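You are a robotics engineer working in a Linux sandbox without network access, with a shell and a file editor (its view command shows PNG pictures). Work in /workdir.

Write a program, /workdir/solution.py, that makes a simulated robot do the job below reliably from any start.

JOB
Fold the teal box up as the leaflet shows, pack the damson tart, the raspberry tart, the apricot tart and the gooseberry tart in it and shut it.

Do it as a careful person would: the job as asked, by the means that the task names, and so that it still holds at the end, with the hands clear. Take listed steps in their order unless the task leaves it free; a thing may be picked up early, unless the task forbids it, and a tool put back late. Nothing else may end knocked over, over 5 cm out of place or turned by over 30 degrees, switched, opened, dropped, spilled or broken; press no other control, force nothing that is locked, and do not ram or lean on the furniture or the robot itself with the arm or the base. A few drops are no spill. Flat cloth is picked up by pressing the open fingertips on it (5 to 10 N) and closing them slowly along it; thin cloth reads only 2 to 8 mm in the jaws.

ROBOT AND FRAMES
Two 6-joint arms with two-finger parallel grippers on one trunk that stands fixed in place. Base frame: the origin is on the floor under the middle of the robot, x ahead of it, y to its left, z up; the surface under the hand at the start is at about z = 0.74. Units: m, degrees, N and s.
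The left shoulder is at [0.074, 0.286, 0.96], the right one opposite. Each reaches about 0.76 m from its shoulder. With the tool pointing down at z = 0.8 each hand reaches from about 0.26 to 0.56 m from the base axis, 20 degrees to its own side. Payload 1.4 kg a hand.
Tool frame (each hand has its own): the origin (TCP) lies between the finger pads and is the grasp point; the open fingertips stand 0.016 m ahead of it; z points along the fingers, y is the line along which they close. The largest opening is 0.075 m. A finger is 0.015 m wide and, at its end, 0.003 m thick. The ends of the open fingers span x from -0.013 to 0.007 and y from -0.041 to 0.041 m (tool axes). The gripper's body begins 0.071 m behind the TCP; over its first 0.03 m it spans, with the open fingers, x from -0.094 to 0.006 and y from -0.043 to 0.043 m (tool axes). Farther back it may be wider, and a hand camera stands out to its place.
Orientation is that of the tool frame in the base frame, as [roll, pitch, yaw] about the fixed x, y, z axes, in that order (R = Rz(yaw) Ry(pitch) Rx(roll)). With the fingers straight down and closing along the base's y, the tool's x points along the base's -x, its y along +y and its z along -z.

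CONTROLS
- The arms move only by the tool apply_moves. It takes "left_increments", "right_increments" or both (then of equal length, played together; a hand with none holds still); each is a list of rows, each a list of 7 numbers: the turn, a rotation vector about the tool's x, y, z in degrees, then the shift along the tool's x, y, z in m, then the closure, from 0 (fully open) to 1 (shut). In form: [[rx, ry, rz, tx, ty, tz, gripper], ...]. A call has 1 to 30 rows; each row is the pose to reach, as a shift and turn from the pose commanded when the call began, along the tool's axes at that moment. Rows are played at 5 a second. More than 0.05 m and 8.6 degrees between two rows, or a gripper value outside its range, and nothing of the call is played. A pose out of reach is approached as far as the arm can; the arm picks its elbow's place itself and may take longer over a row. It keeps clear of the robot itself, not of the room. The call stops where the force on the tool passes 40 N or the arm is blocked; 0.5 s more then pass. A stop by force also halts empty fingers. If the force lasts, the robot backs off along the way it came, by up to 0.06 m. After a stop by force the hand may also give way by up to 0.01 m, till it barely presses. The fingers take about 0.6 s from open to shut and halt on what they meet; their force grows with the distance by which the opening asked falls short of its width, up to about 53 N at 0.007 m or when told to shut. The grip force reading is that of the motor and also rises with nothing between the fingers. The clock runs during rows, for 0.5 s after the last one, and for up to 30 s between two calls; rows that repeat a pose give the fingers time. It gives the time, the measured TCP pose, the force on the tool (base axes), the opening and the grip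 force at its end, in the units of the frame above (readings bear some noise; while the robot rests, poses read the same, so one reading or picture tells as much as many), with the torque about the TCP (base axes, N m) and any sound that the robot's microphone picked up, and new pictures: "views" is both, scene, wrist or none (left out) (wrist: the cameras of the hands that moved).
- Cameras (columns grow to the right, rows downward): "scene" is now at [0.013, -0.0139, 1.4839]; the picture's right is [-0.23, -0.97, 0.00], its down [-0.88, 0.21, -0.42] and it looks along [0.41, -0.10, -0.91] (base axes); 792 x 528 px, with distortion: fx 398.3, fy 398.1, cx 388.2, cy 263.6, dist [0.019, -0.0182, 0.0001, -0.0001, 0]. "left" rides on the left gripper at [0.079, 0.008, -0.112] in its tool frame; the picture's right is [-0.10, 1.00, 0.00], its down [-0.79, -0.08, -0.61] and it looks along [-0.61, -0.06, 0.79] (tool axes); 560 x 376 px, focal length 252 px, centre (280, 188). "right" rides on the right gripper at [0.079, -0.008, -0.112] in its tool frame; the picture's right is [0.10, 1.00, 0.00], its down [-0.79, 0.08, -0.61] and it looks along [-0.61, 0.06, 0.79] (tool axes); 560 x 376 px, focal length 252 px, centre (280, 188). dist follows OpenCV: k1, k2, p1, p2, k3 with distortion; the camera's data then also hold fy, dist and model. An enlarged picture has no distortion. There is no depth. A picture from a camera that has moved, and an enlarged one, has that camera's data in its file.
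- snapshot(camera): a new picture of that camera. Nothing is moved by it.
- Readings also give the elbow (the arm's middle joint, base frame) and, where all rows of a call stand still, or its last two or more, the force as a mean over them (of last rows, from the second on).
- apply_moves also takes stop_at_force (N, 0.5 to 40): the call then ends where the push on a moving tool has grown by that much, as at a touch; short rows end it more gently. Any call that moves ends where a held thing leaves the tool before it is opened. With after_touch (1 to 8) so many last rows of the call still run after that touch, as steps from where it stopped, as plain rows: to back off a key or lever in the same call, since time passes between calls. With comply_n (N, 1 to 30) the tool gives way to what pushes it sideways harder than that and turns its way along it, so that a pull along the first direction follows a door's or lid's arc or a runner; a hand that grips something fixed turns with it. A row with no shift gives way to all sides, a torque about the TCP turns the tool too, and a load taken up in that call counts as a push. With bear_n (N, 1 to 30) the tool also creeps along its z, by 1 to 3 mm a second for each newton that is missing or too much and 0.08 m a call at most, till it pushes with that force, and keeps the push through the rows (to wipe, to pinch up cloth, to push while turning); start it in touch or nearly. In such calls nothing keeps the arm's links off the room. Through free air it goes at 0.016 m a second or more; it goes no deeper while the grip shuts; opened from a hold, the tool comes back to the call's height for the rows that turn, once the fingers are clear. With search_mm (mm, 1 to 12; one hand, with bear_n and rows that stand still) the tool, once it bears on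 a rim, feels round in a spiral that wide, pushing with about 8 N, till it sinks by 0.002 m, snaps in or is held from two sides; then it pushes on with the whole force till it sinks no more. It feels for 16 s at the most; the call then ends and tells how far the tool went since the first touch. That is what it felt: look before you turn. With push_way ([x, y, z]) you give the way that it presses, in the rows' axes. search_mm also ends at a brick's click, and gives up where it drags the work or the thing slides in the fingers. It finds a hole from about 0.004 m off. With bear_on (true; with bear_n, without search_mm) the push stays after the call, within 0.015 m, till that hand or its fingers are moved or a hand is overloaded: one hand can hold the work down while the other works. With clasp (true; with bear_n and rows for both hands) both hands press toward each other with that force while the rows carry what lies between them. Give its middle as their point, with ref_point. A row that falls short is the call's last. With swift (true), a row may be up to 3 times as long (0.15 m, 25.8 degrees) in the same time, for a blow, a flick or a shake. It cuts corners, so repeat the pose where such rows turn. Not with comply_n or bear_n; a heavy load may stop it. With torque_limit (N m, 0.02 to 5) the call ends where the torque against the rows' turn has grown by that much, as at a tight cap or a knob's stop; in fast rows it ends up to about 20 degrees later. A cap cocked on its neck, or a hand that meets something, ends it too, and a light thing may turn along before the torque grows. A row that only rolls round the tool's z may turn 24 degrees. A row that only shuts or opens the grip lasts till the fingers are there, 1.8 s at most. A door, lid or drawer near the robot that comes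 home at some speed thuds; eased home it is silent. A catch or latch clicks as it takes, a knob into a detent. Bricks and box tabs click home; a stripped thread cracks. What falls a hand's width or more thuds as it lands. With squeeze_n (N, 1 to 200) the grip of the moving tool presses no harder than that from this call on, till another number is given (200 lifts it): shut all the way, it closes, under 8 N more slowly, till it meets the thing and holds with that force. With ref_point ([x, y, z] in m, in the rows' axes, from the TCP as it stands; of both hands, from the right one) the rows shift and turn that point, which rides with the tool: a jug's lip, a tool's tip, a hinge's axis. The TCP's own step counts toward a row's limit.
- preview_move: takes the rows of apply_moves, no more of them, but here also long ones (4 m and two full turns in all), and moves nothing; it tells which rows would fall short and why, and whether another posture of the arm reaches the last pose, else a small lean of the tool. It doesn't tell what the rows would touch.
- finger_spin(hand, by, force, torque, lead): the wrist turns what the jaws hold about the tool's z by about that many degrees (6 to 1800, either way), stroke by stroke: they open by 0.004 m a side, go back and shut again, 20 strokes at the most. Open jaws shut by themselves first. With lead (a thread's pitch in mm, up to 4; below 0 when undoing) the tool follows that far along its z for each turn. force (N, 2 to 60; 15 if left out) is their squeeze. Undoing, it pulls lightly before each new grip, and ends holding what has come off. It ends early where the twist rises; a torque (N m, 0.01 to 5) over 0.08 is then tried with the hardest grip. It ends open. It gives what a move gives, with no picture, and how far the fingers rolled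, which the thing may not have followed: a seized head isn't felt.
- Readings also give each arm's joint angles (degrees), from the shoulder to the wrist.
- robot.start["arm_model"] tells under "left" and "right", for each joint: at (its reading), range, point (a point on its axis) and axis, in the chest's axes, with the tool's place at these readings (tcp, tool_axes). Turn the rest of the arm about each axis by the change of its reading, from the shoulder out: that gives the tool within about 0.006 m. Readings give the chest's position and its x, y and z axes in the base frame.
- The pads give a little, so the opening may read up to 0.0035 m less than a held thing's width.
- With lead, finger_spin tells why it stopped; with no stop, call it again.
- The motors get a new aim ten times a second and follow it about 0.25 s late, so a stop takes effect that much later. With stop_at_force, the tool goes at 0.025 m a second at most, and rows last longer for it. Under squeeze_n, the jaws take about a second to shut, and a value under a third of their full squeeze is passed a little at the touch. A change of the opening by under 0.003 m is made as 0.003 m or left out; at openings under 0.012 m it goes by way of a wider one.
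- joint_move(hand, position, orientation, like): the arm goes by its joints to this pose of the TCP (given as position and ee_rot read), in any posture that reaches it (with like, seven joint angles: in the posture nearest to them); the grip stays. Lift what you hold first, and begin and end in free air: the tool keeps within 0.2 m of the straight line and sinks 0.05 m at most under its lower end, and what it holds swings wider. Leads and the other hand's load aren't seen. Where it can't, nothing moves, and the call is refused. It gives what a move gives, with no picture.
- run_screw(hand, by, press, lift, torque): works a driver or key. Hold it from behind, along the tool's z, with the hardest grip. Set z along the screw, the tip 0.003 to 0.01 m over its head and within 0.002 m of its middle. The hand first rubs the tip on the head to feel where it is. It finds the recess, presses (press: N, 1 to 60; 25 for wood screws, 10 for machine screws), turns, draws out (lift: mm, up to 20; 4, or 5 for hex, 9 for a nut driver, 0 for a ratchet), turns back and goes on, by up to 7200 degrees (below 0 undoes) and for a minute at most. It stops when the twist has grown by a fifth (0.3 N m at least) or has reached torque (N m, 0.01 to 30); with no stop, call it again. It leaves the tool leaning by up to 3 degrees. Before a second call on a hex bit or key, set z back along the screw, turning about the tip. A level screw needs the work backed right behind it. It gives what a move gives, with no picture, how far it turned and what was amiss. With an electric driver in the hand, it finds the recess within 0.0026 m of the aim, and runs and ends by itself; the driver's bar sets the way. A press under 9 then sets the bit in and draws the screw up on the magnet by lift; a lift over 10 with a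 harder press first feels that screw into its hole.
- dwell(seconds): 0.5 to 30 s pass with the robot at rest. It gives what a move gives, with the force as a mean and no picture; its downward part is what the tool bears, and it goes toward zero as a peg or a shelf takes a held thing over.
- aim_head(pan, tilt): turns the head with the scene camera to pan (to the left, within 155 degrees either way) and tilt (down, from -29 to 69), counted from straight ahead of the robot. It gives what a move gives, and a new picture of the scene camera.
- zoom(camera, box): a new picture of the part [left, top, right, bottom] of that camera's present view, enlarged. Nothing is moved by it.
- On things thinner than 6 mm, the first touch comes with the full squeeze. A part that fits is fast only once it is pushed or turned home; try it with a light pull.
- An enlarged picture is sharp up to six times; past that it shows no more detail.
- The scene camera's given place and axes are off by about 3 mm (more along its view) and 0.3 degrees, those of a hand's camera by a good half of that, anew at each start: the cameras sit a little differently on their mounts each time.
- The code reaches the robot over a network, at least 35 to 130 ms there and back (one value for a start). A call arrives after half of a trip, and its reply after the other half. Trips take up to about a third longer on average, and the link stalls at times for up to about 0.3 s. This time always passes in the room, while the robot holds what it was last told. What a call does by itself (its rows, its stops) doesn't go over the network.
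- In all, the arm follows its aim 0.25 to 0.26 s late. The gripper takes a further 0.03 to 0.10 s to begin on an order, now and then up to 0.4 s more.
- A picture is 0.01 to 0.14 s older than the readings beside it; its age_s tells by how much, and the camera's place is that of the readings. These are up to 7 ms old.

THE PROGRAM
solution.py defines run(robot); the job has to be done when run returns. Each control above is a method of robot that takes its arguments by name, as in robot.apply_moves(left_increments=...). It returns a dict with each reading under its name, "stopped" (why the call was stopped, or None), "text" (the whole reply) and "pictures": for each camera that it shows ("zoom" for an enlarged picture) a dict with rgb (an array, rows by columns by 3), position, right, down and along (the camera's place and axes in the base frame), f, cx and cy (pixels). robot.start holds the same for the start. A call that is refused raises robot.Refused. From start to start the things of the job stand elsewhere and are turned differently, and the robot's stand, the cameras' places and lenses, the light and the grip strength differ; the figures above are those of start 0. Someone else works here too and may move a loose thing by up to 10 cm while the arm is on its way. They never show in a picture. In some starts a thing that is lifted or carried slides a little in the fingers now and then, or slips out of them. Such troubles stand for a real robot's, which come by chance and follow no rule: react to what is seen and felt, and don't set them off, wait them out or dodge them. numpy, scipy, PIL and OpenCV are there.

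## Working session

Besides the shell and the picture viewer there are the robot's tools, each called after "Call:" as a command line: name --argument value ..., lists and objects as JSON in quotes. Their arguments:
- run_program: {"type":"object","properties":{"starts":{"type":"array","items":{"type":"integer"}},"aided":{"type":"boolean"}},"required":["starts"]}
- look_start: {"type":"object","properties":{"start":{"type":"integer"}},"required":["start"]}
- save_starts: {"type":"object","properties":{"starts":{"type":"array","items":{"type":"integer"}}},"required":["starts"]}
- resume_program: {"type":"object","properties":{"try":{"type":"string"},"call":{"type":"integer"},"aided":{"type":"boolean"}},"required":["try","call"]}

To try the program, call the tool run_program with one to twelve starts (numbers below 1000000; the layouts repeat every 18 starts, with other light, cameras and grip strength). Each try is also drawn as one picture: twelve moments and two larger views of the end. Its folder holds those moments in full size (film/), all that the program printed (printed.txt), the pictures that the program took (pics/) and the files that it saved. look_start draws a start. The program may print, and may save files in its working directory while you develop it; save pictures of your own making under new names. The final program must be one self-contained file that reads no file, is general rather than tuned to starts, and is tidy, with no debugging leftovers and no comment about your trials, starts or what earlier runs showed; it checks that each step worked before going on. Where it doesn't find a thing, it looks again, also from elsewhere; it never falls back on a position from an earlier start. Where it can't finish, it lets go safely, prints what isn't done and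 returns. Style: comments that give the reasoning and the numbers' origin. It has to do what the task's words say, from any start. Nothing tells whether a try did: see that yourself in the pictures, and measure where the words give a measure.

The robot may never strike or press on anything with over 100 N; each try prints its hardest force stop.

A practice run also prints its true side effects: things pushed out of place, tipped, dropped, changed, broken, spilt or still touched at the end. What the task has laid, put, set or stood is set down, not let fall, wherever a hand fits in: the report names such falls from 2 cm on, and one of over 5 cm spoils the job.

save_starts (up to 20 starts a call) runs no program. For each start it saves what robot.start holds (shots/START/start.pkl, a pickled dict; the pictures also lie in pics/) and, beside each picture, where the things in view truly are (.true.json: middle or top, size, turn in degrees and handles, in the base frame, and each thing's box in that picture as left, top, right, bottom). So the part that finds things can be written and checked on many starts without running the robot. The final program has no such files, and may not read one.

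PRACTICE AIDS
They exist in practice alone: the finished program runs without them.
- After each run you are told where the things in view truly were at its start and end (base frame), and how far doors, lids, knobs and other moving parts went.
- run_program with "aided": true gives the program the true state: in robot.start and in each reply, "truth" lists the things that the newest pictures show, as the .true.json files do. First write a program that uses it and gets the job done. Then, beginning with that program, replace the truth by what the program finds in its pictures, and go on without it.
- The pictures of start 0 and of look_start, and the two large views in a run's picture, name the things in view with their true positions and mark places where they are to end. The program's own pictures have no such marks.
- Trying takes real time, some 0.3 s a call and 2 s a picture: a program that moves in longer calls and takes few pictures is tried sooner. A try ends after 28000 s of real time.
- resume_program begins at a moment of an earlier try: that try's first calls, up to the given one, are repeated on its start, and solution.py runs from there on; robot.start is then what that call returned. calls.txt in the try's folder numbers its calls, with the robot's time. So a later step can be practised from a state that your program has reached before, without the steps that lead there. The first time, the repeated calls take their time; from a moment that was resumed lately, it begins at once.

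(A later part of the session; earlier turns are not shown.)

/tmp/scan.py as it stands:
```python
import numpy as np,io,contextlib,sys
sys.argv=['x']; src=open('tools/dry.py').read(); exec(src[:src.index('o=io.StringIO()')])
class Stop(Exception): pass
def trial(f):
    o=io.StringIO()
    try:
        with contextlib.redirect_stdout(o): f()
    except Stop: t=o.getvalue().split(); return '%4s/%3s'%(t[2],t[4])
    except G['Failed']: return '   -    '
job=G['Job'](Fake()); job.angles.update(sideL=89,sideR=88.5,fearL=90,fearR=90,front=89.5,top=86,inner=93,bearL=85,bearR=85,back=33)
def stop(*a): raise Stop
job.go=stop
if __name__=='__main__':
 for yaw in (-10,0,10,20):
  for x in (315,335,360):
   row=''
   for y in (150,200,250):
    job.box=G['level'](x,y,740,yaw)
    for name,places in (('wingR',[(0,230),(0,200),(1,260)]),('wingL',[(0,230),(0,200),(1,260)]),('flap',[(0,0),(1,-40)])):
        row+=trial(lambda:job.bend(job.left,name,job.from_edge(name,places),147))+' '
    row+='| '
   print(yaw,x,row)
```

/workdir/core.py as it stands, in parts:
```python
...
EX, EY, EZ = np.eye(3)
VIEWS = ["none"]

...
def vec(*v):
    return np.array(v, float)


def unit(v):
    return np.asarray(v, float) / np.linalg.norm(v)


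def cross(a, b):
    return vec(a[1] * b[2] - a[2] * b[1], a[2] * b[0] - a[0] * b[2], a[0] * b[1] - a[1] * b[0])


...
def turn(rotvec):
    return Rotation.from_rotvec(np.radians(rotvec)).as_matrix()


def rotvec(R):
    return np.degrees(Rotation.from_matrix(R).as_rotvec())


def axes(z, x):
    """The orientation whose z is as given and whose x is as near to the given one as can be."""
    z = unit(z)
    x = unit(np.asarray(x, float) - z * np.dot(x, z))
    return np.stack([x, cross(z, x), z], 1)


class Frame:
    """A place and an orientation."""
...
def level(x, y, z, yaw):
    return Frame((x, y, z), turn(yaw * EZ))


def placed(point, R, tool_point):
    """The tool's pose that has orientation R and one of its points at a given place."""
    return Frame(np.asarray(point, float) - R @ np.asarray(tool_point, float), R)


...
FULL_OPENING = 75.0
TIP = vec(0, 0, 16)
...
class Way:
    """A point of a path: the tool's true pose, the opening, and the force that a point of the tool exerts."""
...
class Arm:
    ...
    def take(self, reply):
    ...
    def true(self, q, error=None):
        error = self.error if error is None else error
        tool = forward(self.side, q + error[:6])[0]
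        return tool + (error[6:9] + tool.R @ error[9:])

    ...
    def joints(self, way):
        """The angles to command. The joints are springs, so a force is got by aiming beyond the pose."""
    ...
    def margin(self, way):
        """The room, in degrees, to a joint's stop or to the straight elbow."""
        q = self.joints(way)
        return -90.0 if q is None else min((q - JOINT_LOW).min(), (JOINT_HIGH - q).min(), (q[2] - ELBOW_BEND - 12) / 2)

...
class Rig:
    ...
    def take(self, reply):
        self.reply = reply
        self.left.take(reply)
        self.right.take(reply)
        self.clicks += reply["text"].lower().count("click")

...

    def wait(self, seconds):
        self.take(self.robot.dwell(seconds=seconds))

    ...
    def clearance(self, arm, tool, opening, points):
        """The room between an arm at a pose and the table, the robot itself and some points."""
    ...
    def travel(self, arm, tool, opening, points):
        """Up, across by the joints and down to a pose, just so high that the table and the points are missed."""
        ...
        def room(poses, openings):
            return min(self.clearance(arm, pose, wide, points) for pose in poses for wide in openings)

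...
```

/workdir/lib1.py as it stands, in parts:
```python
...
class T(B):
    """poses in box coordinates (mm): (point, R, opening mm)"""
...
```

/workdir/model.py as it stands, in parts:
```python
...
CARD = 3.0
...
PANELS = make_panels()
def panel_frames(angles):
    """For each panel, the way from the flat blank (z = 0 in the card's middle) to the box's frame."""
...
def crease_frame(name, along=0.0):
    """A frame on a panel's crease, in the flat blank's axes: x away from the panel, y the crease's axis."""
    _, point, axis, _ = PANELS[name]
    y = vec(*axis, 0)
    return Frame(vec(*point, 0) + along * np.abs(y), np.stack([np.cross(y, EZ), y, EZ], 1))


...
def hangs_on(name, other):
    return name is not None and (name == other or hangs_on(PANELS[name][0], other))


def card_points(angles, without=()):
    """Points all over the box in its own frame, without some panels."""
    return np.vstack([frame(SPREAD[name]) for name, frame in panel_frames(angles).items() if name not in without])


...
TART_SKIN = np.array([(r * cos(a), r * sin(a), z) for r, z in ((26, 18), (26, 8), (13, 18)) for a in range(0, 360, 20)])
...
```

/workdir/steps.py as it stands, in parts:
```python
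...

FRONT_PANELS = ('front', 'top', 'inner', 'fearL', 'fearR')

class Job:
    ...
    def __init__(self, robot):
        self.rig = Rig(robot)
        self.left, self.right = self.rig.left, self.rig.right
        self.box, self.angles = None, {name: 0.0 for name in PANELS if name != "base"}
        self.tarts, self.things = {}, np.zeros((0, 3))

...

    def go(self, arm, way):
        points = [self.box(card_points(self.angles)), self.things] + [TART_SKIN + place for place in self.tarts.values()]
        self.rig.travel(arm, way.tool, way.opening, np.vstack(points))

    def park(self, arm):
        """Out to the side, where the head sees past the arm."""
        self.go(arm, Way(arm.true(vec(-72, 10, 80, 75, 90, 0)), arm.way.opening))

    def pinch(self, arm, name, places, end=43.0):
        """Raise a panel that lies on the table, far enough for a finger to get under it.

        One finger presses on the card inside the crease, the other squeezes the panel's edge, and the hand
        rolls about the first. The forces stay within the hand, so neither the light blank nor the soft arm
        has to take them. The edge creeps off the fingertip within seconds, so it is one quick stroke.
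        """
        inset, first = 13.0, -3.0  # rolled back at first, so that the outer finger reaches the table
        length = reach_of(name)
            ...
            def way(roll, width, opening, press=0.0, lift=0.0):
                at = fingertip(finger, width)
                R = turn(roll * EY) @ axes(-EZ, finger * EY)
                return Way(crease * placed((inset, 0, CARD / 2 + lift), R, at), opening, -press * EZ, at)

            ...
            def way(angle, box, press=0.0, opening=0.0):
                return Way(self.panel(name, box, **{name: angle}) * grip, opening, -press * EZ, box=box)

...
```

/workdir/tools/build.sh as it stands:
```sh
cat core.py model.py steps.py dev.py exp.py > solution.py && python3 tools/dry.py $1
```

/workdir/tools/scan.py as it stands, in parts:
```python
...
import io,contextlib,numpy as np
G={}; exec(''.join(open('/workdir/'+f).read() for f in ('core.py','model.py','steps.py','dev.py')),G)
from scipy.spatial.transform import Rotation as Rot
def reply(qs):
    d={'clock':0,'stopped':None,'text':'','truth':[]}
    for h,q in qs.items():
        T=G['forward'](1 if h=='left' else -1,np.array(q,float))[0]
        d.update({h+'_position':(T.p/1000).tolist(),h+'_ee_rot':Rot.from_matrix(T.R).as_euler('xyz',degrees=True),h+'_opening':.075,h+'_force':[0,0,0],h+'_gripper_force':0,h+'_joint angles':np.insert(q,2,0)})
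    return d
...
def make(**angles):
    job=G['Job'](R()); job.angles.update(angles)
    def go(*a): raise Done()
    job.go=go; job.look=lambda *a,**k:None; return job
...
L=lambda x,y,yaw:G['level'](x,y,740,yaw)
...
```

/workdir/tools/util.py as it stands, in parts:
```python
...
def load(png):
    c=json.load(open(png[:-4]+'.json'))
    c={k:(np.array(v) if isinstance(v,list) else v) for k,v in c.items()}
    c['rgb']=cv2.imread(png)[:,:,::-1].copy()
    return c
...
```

```bash
cd /workdir && cat > /tmp/m.py <<'E'
import pickle,numpy as np
from scipy.spatial.transform import Rotation as R
np.set_printoptions(precision=2,suppress=True,linewidth=200)
for i in range(0,18,3):
    s=pickle.load(open(f'shots/{i}/start.pkl','rb')); o=[]
    for h in('left','right'):
        c=s['pictures'][h]; M=R.from_euler('xyz',s[h+'_ee_rot'],degrees=True).as_matrix()
        o+=[M.T@(c['position']-s[h+'_position'])*1000,M.T@c['along']*100,c['f']]
    print(i,*o,s['pictures']['scene']['f'],s['pictures']['scene'].get('model'),s['pictures']['scene']['position'])
E
python3 /tmp/m.py; timeout 300 python3 tools/fingerfit0.py | tail -21
```

```text
0 [  79.92    5.95 -111.67] [-60.93  -5.86  79.07] 251.7 [  77.33   -8.84 -112.65] [-60.89   6.08  79.09] 251.7 398.3 radial [ 0.01 -0.01  1.48]
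3 [  79.71    6.05 -111.92] [-60.89  -6.01  79.1 ] 251.7 [  77.28   -8.65 -112.59] [-60.84   6.02  79.13] 251.7 333.6 radial [0.02 0.02 1.49]
6 [  79.42    5.68 -111.58] [-61.02  -5.88  79.01] 251.7 [  77.58   -8.45 -112.62] [-61.05   6.06  78.97] 251.7 340.9 radial [ 0.02 -0.01  1.49]
9 [  79.92    6.25 -111.42] [-60.93  -6.02  79.07] 251.7 [  77.62   -8.78 -112.45] [-60.97   5.9   79.04] 251.7 396.2 radial [0.01 0.01 1.48]
12 [  79.81    5.95 -111.98] [-61.    -6.02  79.01] 251.7 [  77.43   -8.86 -112.41] [-60.91   5.93  79.08] 251.7 368.2 radial [0.02 0.   1.49]
15 [  79.61    5.85 -111.82] [-60.89  -5.77  79.12] 251.7 [  76.89   -8.52 -112.53] [-60.93   6.12  79.05] 251.7 417.9 radial [0.01 0.02 1.48]
[  1.85   6.75 -11.61  22.79  -7.54   0.71] 0.13053743581454075 0.8910818713450291
[  1.44   6.63 -13.11  21.99  -7.28   0.69] 0.13916489527312043 0.8680555555555556
[[-1.87  3.72  0.38  2.69  1.68 -1.75]
 [-2.01  0.86  0.19  0.11  2.4   0.93]
 [-2.74  3.31 -1.68  0.04  2.58  0.41]
 [-2.76  0.13  0.33 -1.75  1.37  1.25]
 [-1.85  4.26  0.39 -0.47  2.26  0.29]
 [-4.03  5.46  1.24 -2.89 -0.59  0.7 ]
 [-1.92  2.17 -1.95  0.18  1.19  0.67]
 [-1.78  1.65  2.05 -0.73 -0.35  1.61]
 [-3.06  2.36  0.78  0.97  1.04 -1.65]
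 [-1.4   2.58 -0.28 -2.92  1.79  1.23]
 [-2.67  2.5   0.3   1.54  1.79 -1.75]
 [-2.29  1.66 -0.19 -0.24  1.46  1.29]
 [-1.95  5.01 -0.7   2.11  1.75  1.19]
 [-3.13  1.14 -0.36 -1.19  3.43  1.33]
 [-3.28  3.06 -1.99  2.32  2.05 -3.61]
 [-1.61  4.2  -2.98  1.47  1.04  1.81]
 [-1.51  0.45 -2.56  1.7   1.5  -1.73]
 [-2.3   2.25 -0.88 -2.45  2.01 -0.47]]
[-2.34  2.6  -0.44] [0.03 1.58 0.1 ] [1.77 1.33 1.44]
```

View /tmp/a.png

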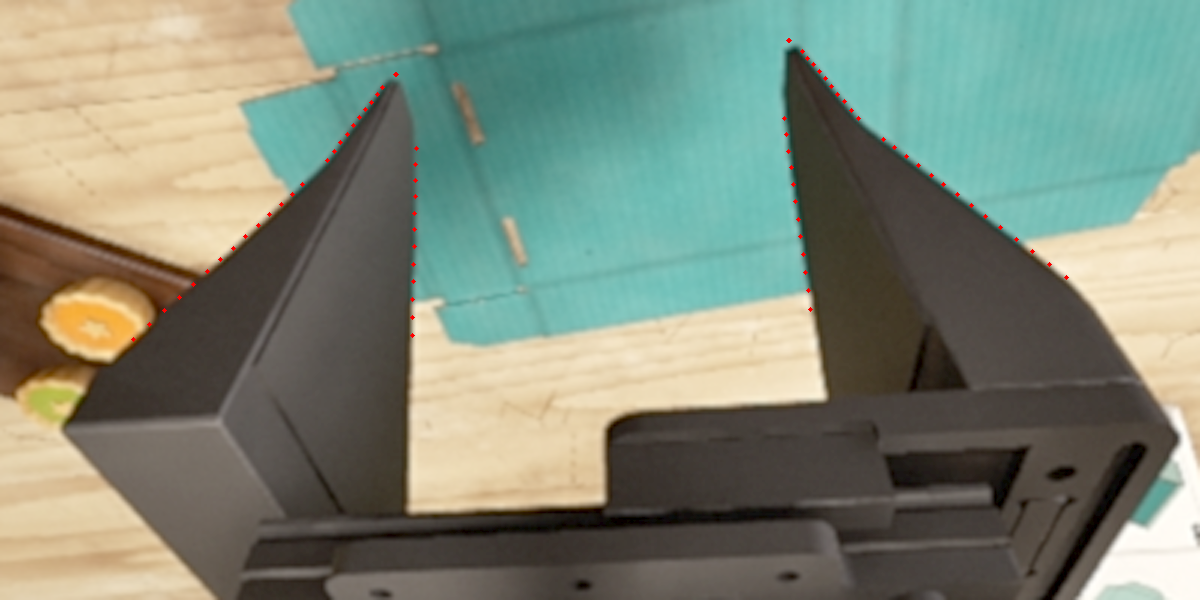

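```bash
cd /workdir && cat > sight.py <<'E'


# ---------------------------------------------------------------- pictures

def given_frame(picture):
    R = Rotation.from_matrix(np.stack([picture["right"], picture["down"], picture["along"]], 1)).as_matrix()
    return Frame(np.asarray(picture["position"]) * 1000, R)


class View:
    """An enlarged picture, which has no distortion, and the true place of its camera."""

    def __init__(self, picture, frame):
        self.frame, self.f, self.centre = frame, picture["f"], vec(picture["cx"], picture["cy"]) - 0.5
        self.rgb = cv2.GaussianBlur(picture["rgb"].astype(np.float32), (0, 0), 0.7)
        red, green = self.rgb[..., 0], self.rgb[..., 1]
        # Only the card is much more green than red; its cut edges, the wood and the robot are not.
        self.greener = green - red
        self.teal = np.clip(((green - red) / (green + red + 8) - 0.05) / 0.15, 0, 1)

    def project(self, points):
        local = self.frame.local(points)
        return local[..., :2] / np.maximum(local[..., 2:], 1) * self.f + self.centre

    def at(self, image, points):
        """An image's values where a grid of points is seen; nan outside the picture."""
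        pixels = self.project(points).astype(np.float32)
        return cv2.remap(image, pixels, None, cv2.INTER_LINEAR, borderValue=(np.nan,) * 4)

    def steps(self, image, points, normals, reach, fits):
        """How far along each normal, within reach, the image falls most steeply, and whether it does at all.

        fits(inner, outer) tells where the points to both sides of a step look as they should.
        """
        pixel = self.frame.local(points)[:, 2:] / self.f
        count = int(np.clip(np.median(reach / pixel), 1.5, 60) * 2)
        shifts = np.arange(-count - 5, count + 6) / 2 * pixel
        grid = points[:, None] + shifts[..., None] * normals[:, None]
        profile = np.nan_to_num(self.at(image, grid))
        fall = (profile[:, :-2] - profile[:, 2:])[:, 3:-3]
        before, peak, after = fall[:, :-2], fall[:, 1:-1], fall[:, 2:]
        good = fits(grid[:, :-10], grid[:, 10:]) & (peak >= before) & (peak >= after) & (peak > 2)
        rows, best = np.arange(len(points)), np.where(good, -np.abs(shifts[:, 5:-5]), -1e6).argmax(1)
        before, peak, after = before[rows, best], peak[rows, best], after[rows, best]
        fine = np.clip((before - after) / (before - 2 * peak + after - 1e-6) / 4, -0.25, 0.25)
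        return shifts[rows, best + 5] + fine * pixel[:, 0], good[rows, best], pixel[:, 0]


def across_sight(eye, points, tangents):
    normals = np.cross(points - eye, tangents)
    return normals / np.linalg.norm(normals, axis=1, keepdims=True)


def robust_step(slopes, offsets, noise, spread, drift):
    """The change that best explains the offsets, with no heed of outliers, and how sure of it one can be.

    The unknowns were expected within spread of a value from which they have come by drift already.
    """
    change = np.zeros(len(spread))
    for _ in range(6):
        weights = 1 / (noise ** 2 + (offsets - slopes @ change) ** 2)
        certainty = slopes.T @ (slopes * weights[:, None]) + np.diag(spread ** -2.0)
        change = np.linalg.solve(certainty, slopes.T @ (weights * offsets) - drift / spread ** 2)
    return change, certainty


# ---------------------------------------------------------------- the box in a picture

def make_chart():
    """The flat blank at four cells to the mm, each with its panel's number."""
    chart = np.zeros((2200, 1120), np.uint8)
    for number, panel in enumerate(PANELS.values(), 1):
        cv2.fillPoly(chart, [np.int32((np.array(panel[3]) + (140, 200)) * 4)], number)
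    return chart


def make_rims():
    """For each panel, points on the outlines of both its faces, and the outline's direction there."""
    rims = {}
    for name, (_, _, _, outline) in PANELS.items():
        corners, rows = np.array(outline, float), []
        for a, b in zip(corners, np.roll(corners, -1, 0)):
            count = int(np.linalg.norm(b - a) / 5)
            rows += [(*a + (b - a) * (i + 1) / (count + 1), z, *unit(b - a), 0)
                     for i in range(count) for z in (CARD / 2, -CARD / 2)]
        rims[name] = np.hsplit(np.array(rows), 2)
    return rims


CHART, RIMS = make_chart(), make_rims()


def shows_teal(eye, frames, points):
    """Whether the first thing in each line of sight is a face of the card, not a cut edge or the room."""
    nearest, teal = np.full(len(points), np.inf), np.zeros(len(points), bool)
    for number, frame in enumerate(frames.values(), 1):
        origin = frame.local(eye)
        rays = frame.local(points) - origin
        depths = (np.sign(origin[2]) * vec(1, 0, -1)[:, None] * CARD / 2 - origin[2]) / (rays[:, 2] + 1e-9)
        columns, rows = (np.clip((origin[i] + depths * rays[:, i] + (140, 200)[i]) * 4, 0, CHART.shape[1 - i] - 1)
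                         for i in (0, 1))
        cells = CHART[rows.astype(int), columns.astype(int)]
        met = cells == number
        depth = np.where(met, depths, np.inf).min(0)
        first = depth < nearest
        nearest[first], teal[first] = depth[first], cells[0, first] > 0
    return teal


def teal_borders(eye, box, angles, names=PANELS):
    """Where teal should end in a picture: points, normals away from the teal, and the panels that they are on."""
    frames = {name: box * frame for name, frame in panel_frames(angles).items()}
    points = np.vstack([frames[name](RIMS[name][0]) for name in names])
    normals = across_sight(eye, points, np.vstack([RIMS[name][1] @ frames[name].R.T for name in names]))
    owners = np.concatenate([[name] * len(RIMS[name][0]) for name in names])
    probes = points + vec(-1.6, -0.5, 0.5, 1.6)[:, None, None] * normals
    teal = shows_teal(eye, frames, probes.reshape(-1, 3)).reshape(4, -1)
    border = (teal[0] == teal[1]) & (teal[1] != teal[2]) & (teal[2] == teal[3])
    return points[border], (normals * np.where(teal[0], 1, -1)[:, None])[border], owners[border]


def border_score(view, box, angles, names=PANELS):
    """For each border that some panels should show: one if it is there, zero if not."""
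    points, normals, _ = teal_borders(view.frame.p, box, angles, names)
    if not len(points):
        return np.zeros(0)
    teal = view.at(view.teal, points[:, None] + vec(-1.5, 1.5)[:, None] * normals[:, None])
    return np.maximum(teal[:, 0] - teal[:, 1], 0)[np.isfinite(teal).all(1)]


def fit_box(view, box, angles, reaches, spread, loose=(), names=PANELS):
    """Bring the borders of some panels onto those in the picture, looking ever less far for them.

    The box may shift and turn by spread (six values), and the loose panels may turn. Gives the
    box, the angles and the certainty of the six values.
    """
    angles, spread = dict(angles), np.append(spread, [3.0] * len(loose))
    drift, certainty = np.zeros(len(spread)), np.diag(spread ** -2.0)
    for reach in reaches:
        points, normals, owners = teal_borders(view.frame.p, box, angles, names)
        seen = np.isfinite(view.at(view.teal, points[:, None])[:, 0])
        if seen.sum() < 20:
            break
        offsets, found, pixel = view.steps(
            view.greener, points[seen], normals[seen], reach,
            lambda inner, outer: (view.at(view.teal, inner) > 0.7) & (view.at(view.teal, outer) < 0.5))
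        points, normals, owners = (values[seen][found] for values in (points, normals, owners))
        slopes, frames = [normals, np.radians(np.cross(points - box.p, normals))], panel_frames(angles)
        for name in loose:
            crease = box * frames[name] * crease_frame(name)
            moved = np.isin(owners, [other for other in PANELS if hangs_on(other, name)])
            slopes.append(np.radians(np.cross(points - crease.p, normals) @ crease.R[:, 1:2]) * moved[:, None])
        change, certainty = robust_step(np.hstack(slopes), offsets[found], np.hypot(pixel[found] / 2, reach / 4), spread, drift)
        box, drift = Frame(box.p + change[:3], turn(change[3:6]) @ box.R), drift + change
        angles.update({name: angles[name] + by for name, by in zip(loose, change[6:])})
    return box, angles, certainty[:6, :6]


class TableMap:
    """The table from above, in cells of 4 mm: where the teal is, and where the bare wood."""

    CELL, CORNER = 4.0, vec(60, -760)

    def __init__(self, view):
        self.eye = view.frame.p
        rows, columns = np.mgrid[:220, :440]
        self.points = np.dstack([rows * self.CELL + self.CORNER[0], columns * self.CELL + self.CORNER[1], 0 * rows + TABLE])
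        self.teal = np.nan_to_num(view.at(view.teal, self.points))
        self.rgb = np.nan_to_num(view.at(view.rgb, self.points)) + 4

    def cells(self, points):
        """The (column, row) at which the camera sees points."""
        flat = self.eye + (points - self.eye) * (self.eye[2] - TABLE) / (self.eye[2] - points[:, 2:])
        return ((flat[:, :2] - self.CORNER) / self.CELL)[:, ::-1]

    def cover(self, box, angles):
        cover = np.zeros(self.teal.shape, np.uint8)
        for name, frame in panel_frames(angles).items():
            corners = (box * frame)([(x, y, 0) for x, y in PANELS[name][3]])
            cv2.fillPoly(cover, [np.int32(self.cells(corners) * 16)], 1, shift=4)
        return cover

    def find_box(self, angles):
        """The place and turn at which the box would cover the most teal and the least else."""
        count, labels, stats, middles = cv2.connectedComponentsWithStats(np.uint8(self.teal > 0.5))
        if count < 2:
            return None
        middle = middles[1 + stats[1:, cv2.CC_STAT_AREA].argmax()][::-1] * self.CELL + self.CORNER
        image, best = np.pad(self.teal - 0.4, 60), (0, None)
        for yaw in range(-180, 180, 4):
            box = level(*middle, TABLE, yaw)
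            box = box + (box.p - box(card_points(angles)).mean(0)) * (1, 1, 0)
            cover = self.cover(box, angles)
            left, top, width, height = cv2.boundingRect(cover)
            if width:
                window = image[top + 10:top + height + 110, left + 10:left + width + 110]
                scores = cv2.matchTemplate(window, np.float32(cover[top:top + height, left:left + width]), cv2.TM_CCORR)
                _, score, _, (column, row) = cv2.minMaxLoc(scores)
                best = max(best, (score, box + vec(row - 50, column - 50, 0) * self.CELL), key=lambda entry: entry[0])
        return best[1]
E
sed -i 's/^VIEWS = \["none"\]/VIEWS = ["none"]\nTABLE = 740.0/' core.py
cat > tools/off.py <<'E'
import sys,glob,json,time,pickle,cv2,numpy as np
exec(''.join(open('/workdir/'+f).read() for f in ('core.py','model.py','sight.py')))
np.set_printoptions(precision=2,suppress=True,linewidth=200)
def load(png):
    c=json.load(open(png[:-4]+'.json')); c['rgb']=cv2.imread(png)[:,:,::-1].copy(); return c
def view_of(png): c=load(png); v=View(c,given_frame(c)); v.raw=c['rgb']; return v
def draw(v,box,angles,k=1):
    im=cv2.resize(v.raw[:,:,::-1],None,fx=k,fy=k,interpolation=cv2.INTER_CUBIC)
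    for u in v.project(teal_borders(v.frame.p,box,angles)[0]):
        if np.abs(u).max()<5000: cv2.circle(im,tuple(int(x*16) for x in (u+.5)*k-.5),16,(0,0,255),-1,cv2.LINE_AA,4)
    return im
def grid(ims,cols,W=None):
    ims=[cv2.resize(i,(W,W*i.shape[0]//i.shape[1]),interpolation=cv2.INTER_AREA) if W else i for i in ims]; H=max(i.shape[0] for i in ims)
    ims=[np.pad(i,((0,H-i.shape[0]),(0,0),(0,0))) for i in ims]
    while len(ims)%cols: ims.append(ims[0]*0)
    cv2.imwrite('/tmp/a.png',np.vstack([np.hstack(ims[i:i+cols]) for i in range(0,len(ims),cols)]))
FLAT={n:0. for n in PANELS if n!='base'}
E
cat > /tmp/t1.py <<'E'
exec(open('/workdir/tools/off.py').read())
for s in range(18):
    f=sorted(glob.glob(f'/workdir/shots/{s}/pics/*scene.png'))[0]; v=view_of(f); t=time.time()
    T=[x for x in json.load(open(f[:-4]+'.true.json')) if x['name']=='teal box'][0] if isinstance(json.load(open(f[:-4]+'.true.json')),list) else [x for x in json.load(open(f[:-4]+'.true.json'))['things'] if x['name']=='teal box'][0]
    b=TableMap(v).find_box(FLAT); t1=time.time()-t
    b2,_,_=fit_box(v,b,FLAT,(14,8,4,2),vec(30,30,.01,.001,.001,10))
    print(s,b.p[:2]-np.array(T['centre'][:2])*1000,round(b.yaw-T['yaw']),b2.p[:2]-np.array(T['centre'][:2])*1000,round(b2.yaw-T['yaw'],1),'%.2f'%border_score(v,b2,FLAT).mean(),'%.2f %.2f'%(t1,time.time()-t-t1))
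E
python3 /tmp/t1.py
```

```text
0 [-1.83  4.08] -1 [-2.02  2.66] 0.1 0.49 0.24 0.05
1 [-0.93  6.14] 1 [-2.45  3.42] 0.4 0.51 0.24 0.06
2 [-7.    1.09] -2 [-2.38  1.71] -0.4 0.48 0.24 0.05
3 [-1.03 -0.22] 0 [-1.02 -0.09] -0.1 0.43 0.23 0.05
4 [ 1.06 -6.68] 2 [-3.65 -0.81] 0.3 0.29 0.22 0.05
5 [-3.1  -3.55] 1 [-2.41 -1.31] 0.1 0.37 0.23 0.05
6 [-3.54 -4.62] 0 [-4.32 -4.8 ] -0.5 0.40 0.24 0.05Traceback (most recent call last):
  File "/tmp/t1.py", line 6, in <module>
    b2,_,_=fit_box(v,b,FLAT,(14,8,4,2),vec(30,30,.01,.001,.001,10))
           ~~~~~~~^^^^^^^^^^^^^^^^^^^^^^^^^^^^^^^^^^^^^^^^^^^^^^^^^
  File "<string>", line 634, in fit_box
  File "<string>", line 606, in teal_borders
TypeError: unsupported operand type(s) for *: 'NoneType' and 'Frame'
```

```bash
cd /workdir && cat > /tmp/t2.py <<'E'
exec(open('/workdir/tools/off.py').read())
ims=[]
for s in range(18):
    f=sorted(glob.glob(f'/workdir/shots/{s}/pics/*scene.png'))[0]; v=view_of(f); m=TableMap(v)
    n,lab,st,mid=cv2.connectedComponentsWithStats(np.uint8(m.teal>.5)); o=np.argsort(-st[1:,4])[:2]+1
    print(s,*[(int(st[i,4]),np.median(m.rgb[lab==i],0).round()) for i in o])
    if s in(4,7,10,12): im=np.uint8(np.clip(m.rgb[::-1,::-1,::-1],0,255)); ims+=[im,np.uint8(np.dstack([m.teal[::-1,::-1]]*3)*255)]
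grid(ims,2,660)
E
python3 /tmp/t2.py
```

```text
0 (4990, array([ 43., 102.,  98.], dtype=float32)) (315, array([43., 95., 87.], dtype=float32))
1 (5618, array([ 47., 112., 102.], dtype=float32)) (81, array([27., 39., 49.], dtype=float32))
2 (3659, array([ 66., 145., 139.], dtype=float32)) (1763, array([ 45., 100.,  94.], dtype=float32))
3 (2851, array([ 58., 143., 142.], dtype=float32)) (2771, array([ 48., 117., 114.], dtype=float32))
4 (5536, array([ 86., 174., 155.], dtype=float32)) (401, array([ 55., 125., 106.], dtype=float32))
5 (4586, array([ 48., 116., 108.], dtype=float32)) (393, array([14., 21., 25.], dtype=float32))
6 (5928, array([ 70., 157., 144.], dtype=float32)) (416, array([30., 40., 45.], dtype=float32))
7 (1271, array([ 46., 105.,  93.], dtype=float32)) (404, array([25., 68., 57.], dtype=float32))
8 (6150, array([ 48., 114., 105.], dtype=float32)) (887, array([21., 29., 33.], dtype=float32))
9 (5642, array([ 44., 112., 109.], dtype=float32)) (592, array([18., 28., 37.], dtype=float32))
10 (5507, array([ 47., 113., 106.], dtype=float32)) (748, array([21., 30., 36.], dtype=float32))
11 (6882, array([ 58., 128., 114.], dtype=float32)) (402, array([39., 94., 80.], dtype=float32))
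12 (6261, array([ 81., 168., 149.], dtype=float32)) (446, array([ 55., 127., 105.], dtype=float32))
13 (4509, array([ 52., 121., 115.], dtype=float32)) (397, array([32., 72., 65.], dtype=float32))
14 (2308, array([ 59., 127., 112.], dtype=float32)) (1060, array([35., 78., 67.], dtype=float32))
15 (7206, array([ 73., 159., 154.], dtype=float32)) (795, array([32., 44., 56.], dtype=float32))
16 (5761, array([ 42., 107., 110.], dtype=float32)) (745, array([22., 32., 45.], dtype=float32))
17 (5799, array([ 71., 151., 134.], dtype=float32)) (435, array([ 48., 114.,  94.], dtype=float32))
```

View /tmp/a.png

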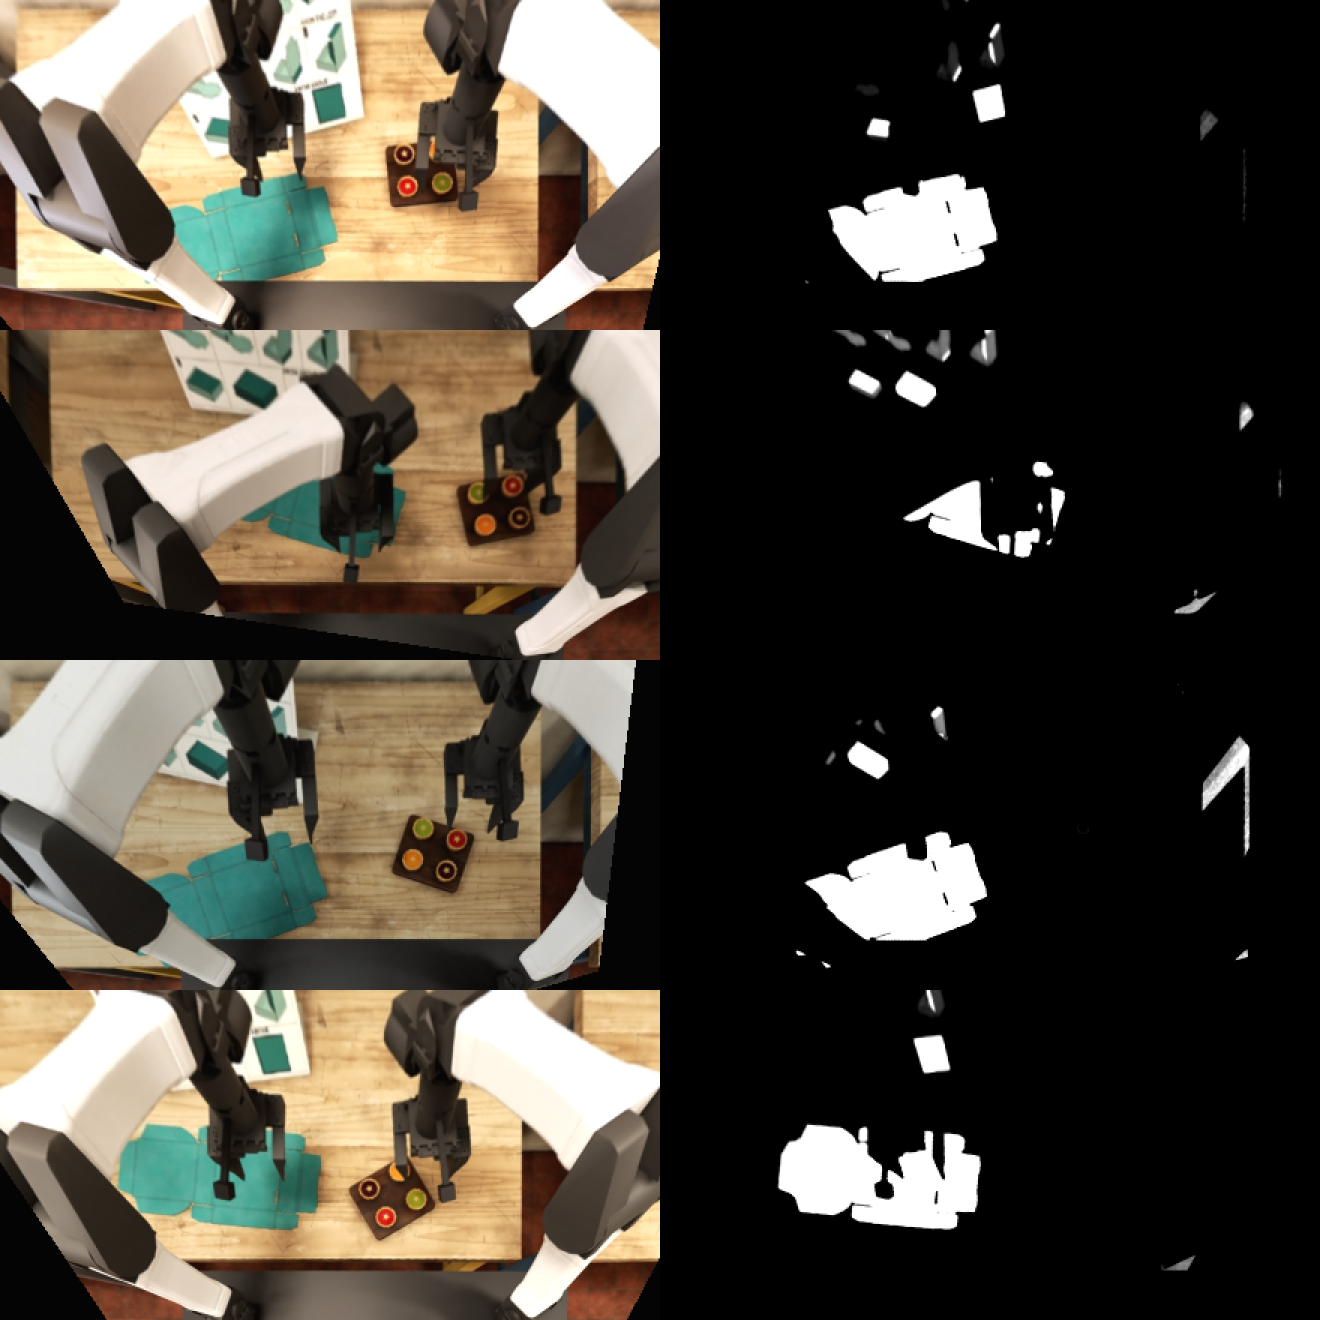

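```bash
cd /workdir && python3 - <<'E'
s=open('sight.py').read()
s=s.replace('''        red, green = self.rgb[..., 0], self.rgb[..., 1]
        # Only the card is much more green than red; its cut edges, the wood and the robot are not.
        self.greener = green - red
        self.teal = np.clip(((green - red) / (green + red + 8) - 0.05) / 0.15, 0, 1)
''','''        red, green, blue = self.rgb.transpose(2, 0, 1)
        # The card's faces have 2 to 2.5 times as much green as red, and about as much blue as green.
        # Its cut edges and the wood are more red than green, and the robot is grey.
        self.greener = green - red
        self.teal = np.clip(((green - red) / (green + red + 8) - 0.08) / 0.16, 0, 1)
        self.teal[(blue > 1.25 * green) | (blue < 0.6 * green)] = 0
''')
s+='''

class Head:
    """The scene camera. It stays as it is aimed, so that its one error can be taken out of all pictures."""

    def __init__(self, rig):
        self.rig, self.error, self.picture = rig, Frame(), None

    def aim(self, pan=10, tilt=60):
        self.rig.take(self.rig.robot.aim_head(pan=pan, tilt=tilt))
        self.picture = self.rig.reply["pictures"]["scene"]

    def view(self, points=None):
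        """A new picture of some points, or of all there is."""
        size = vec(*self.picture["rgb"].shape[1::-1])
        low, span = vec(0, 0), size
        if points is not None:
            local = (given_frame(self.picture) * self.error).local(points)
            pixels = local[:, :2] / local[:, 2:] * self.picture["f"] + (self.picture["cx"], self.picture["cy"])
            span = size * np.clip(((np.ptp(pixels, axis=0) + 24) / size).max(), 1 / 6, 1)
            low = np.clip((pixels.min(0) + pixels.max(0) - span) / 2, 0, size - span)
        picture = self.rig.zoom("scene", low, low + span)
        return View(picture, given_frame(picture) * self.error)
'''
open('sight.py','w').write(s)
s=open('core.py').read()
s=s.replace('''    def wait(self, seconds):''','''    def zoom(self, camera, low, high):
        return self.robot.zoom(camera=camera, box=[int(round(v)) for v in (*low, *high)])["pictures"]["zoom"]

    def wait(self, seconds):''')
open('core.py','w').write(s)
s=open('steps.py').read()
s=s.replace('''        self.left, self.right = self.rig.left, self.rig.right
''','''        self.left, self.right, self.head = self.rig.left, self.rig.right, Head(self.rig)
''')
s=s.replace('''points = [self.box(card_points(self.angles)), self.things] + [TART_SKIN + place for place in self.tarts.values()]
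        self.rig.travel(arm, way.tool, way.opening, np.vstack(points))''','''self.rig.travel(arm, way.tool, way.opening, self.obstacles())''')
s=s.replace('''    def go(self, arm, way):''','''    def obstacles(self):
        card = [self.box(card_points(self.angles))] if self.box else []
        return np.vstack(card + [self.things] + [TART_SKIN + place for place in self.tarts.values()])

    def go(self, arm, way):''')
s=s.replace('''    def pinch(self, arm''','''    def viewpoints(self, arm, count):
        """Poses from which a hand sees the blank, chosen to tell the most about the arm's errors."""
        random, points, found = np.random.default_rng(0), self.obstacles(), []
        for _ in range(4000):
            # The camera sees best 22 degrees off the tool's axis, just past the fingertips.
            target, distance = self.box((0, random.uniform(-90, 150), 0)), random.uniform(230, 400)
            R = turn((*random.normal(0, 28, 2), 0)) @ turn(random.uniform(-120, 120) * EZ) @ axes(-EZ, -EX)
            tool = placed(target, R, vec(79, 0, -112) + distance * vec(-0.37, 0, 0.93))
            if (R[2, 0] * 0.37 - R[2, 2] * 0.93 > 0.6 and arm.margin(Way(tool)) > 6 and len(found) < 250
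                    and self.rig.clearance(arm, tool, FULL_OPENING, points) > 50 and tool(TIP)[2] > TABLE + 70):
                q = arm.joints(Way(tool))
                slopes = np.stack([difference(arm.true(q, arm.error + unit_error), tool) for unit_error in np.eye(12)], 1)
                slopes /= VIEW_NOISE[:, None] * (distance / 250) ** 2
                found.append((q, slopes.T @ slopes))
        certainty, chosen = np.diag(ERROR_SPREAD ** -2.0), []
        while found and len(chosen) < count:
            q, gain = found.pop(int(np.argmax([np.linalg.slogdet(certainty + gain)[1] for _, gain in found])))
            certainty = certainty + gain
            chosen.append(q)
        tour = [arm.q]
        while chosen:
            tour.append(chosen.pop(int(np.argmin([np.abs(q - tour[-1]).max() for q in chosen]))))
        return [arm.true(q) for q in tour[1:]]

    def pinch(self, arm''',1)
s=s.replace('''FRONT_PANELS =''','''ERROR_SPREAD = vec(3, 3, 3, 4, 4, 4, 10, 10, 10, 4, 4, 4)
VIEW_NOISE = vec(0.6, 0.6, 0.6, 0.2, 0.2, 0.2)


def difference(a, b):
    """The shift and the turn that take pose b to pose a."""
    return np.append(a.p - b.p, rotvec(a.R @ b.R.T))


FRONT_PANELS =''',1)
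open('steps.py','w').write(s)
E
sed -i 's/cat core.py model.py steps.py/cat core.py model.py sight.py steps.py/' tools/build.sh; sed -i "s/'core.py','model.py','steps.py'/'core.py','model.py','sight.py','steps.py'/" tools/scan.py
cat > collect.py <<'E'
def run(robot):
    import pickle, time, traceback
    np.set_printoptions(precision=1, suppress=True, linewidth=200)
    job = Job(robot); rig = job.rig; log = {'views': [], 'truth': None}
    try:
        for arm in (job.left, job.right): job.park(arm)
        job.head.aim(); log['truth'] = rig.reply.get('truth')
        wide = job.head.view(); job.box = TableMap(wide).find_box(job.angles)
        job.box = fit_box(wide, job.box, job.angles, (14, 8, 4, 2), vec(30, 30, .01, .001, .001, 10))[0]
        job.head.view(job.box(card_points(job.angles)))
        T = {t['name']: t for t in log['truth']}
        job.tarts = {n: vec(*t['centre']) * 1000 - 9 * EZ for n, t in T.items() if n.endswith('tart')}
        job.head.view(np.vstack([TART_SKIN + p for p in job.tarts.values()]))
        job.things = np.array([(max(600, job.box(card_points(job.angles))[:, 0].max() + 30), y, z) for y in range(-100, 600, 20) for z in range(740, 1020, 20)], float)
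        for arm in (job.left, job.right):
            t = time.time(); views = job.viewpoints(arm, 12); print(arm.name, len(views), round(time.time() - t, 1))
            for tool in views:
                job.go(arm, Way(tool, FULL_OPENING)); rig.wait(.5)
                r = robot.zoom(camera=arm.name, box=[0, 0, 560, 376]); pic = r['pictures']['zoom']
                log['views'].append((arm.name, {k: v for k, v in rig.reply.items() if k not in ('pictures', 'truth')}, {k: v for k, v in pic.items() if k != 'rgb'}))
            job.park(arm)
        print(list(r.keys()), pic['rgb'].shape)
    except Exception: print(traceback.format_exc()[-900:])
    pickle.dump(log, open('log.pkl', 'wb'))
E
cat core.py model.py sight.py steps.py collect.py > solution.py; cat > /tmp/s9.py <<'E'
import sys,time; sys.path.insert(0,'/workdir/tools')
from scan import *
np.set_printoptions(precision=0,suppress=True,linewidth=200)
for p in ((435,58,6),(518,296,-12),(434,338,-5),(314,326,19)):
    job=make(); job.box=L(*p)
    for arm in (job.left,job.right):
        t=time.time(); V=job.viewpoints(arm,12); Q=np.array([arm.joints(G['Way'](v)) for v in V]); print(p,arm.name,len(V),round(time.time()-t,1),Q.min(0),Q.max(0))
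E
python3 /tmp/s9.py
```

```text
(435, 58, 6) left 12 0.9 [ -4.  -5.  40.   2.  54. -95.] [ 50.  64. 151.  79. 119. 109.]
(435, 58, 6) right 12 0.9 [ 20.  18.  42.  11.  56. -70.] [ 67.  61. 118.  80. 123. 110.]
(518, 296, -12) left 12 0.8 [ -36.   13.   46.    9.   41. -111.] [ 27.  65. 129.  81. 117. 100.]
(518, 296, -12) right 12 0.4 [ 36.  40.  39.  17.  62. -61.] [ 61.  65.  80.  53. 110. 111.]
(434, 338, -5) left 12 0.9 [-32.  -4.  65.   6.  72. -99.] [ 27.  52. 147.  74. 119. 105.]
(434, 338, -5) right 12 0.3 [ 43.  43.  39.   8.  59. -51.] [ 71.  63.  87.  62. 115.  95.]
(314, 326, 19) left 12 1.0 [-48. -12.  84.  29.  75. -99.] [ 36.  41. 147.  82. 116. 105.]
(314, 326, 19) right 12 0.4 [ 44.  39.  44.  -4.  38. -63.] [ 67.  62.  91.  66.  96. 110.]
```

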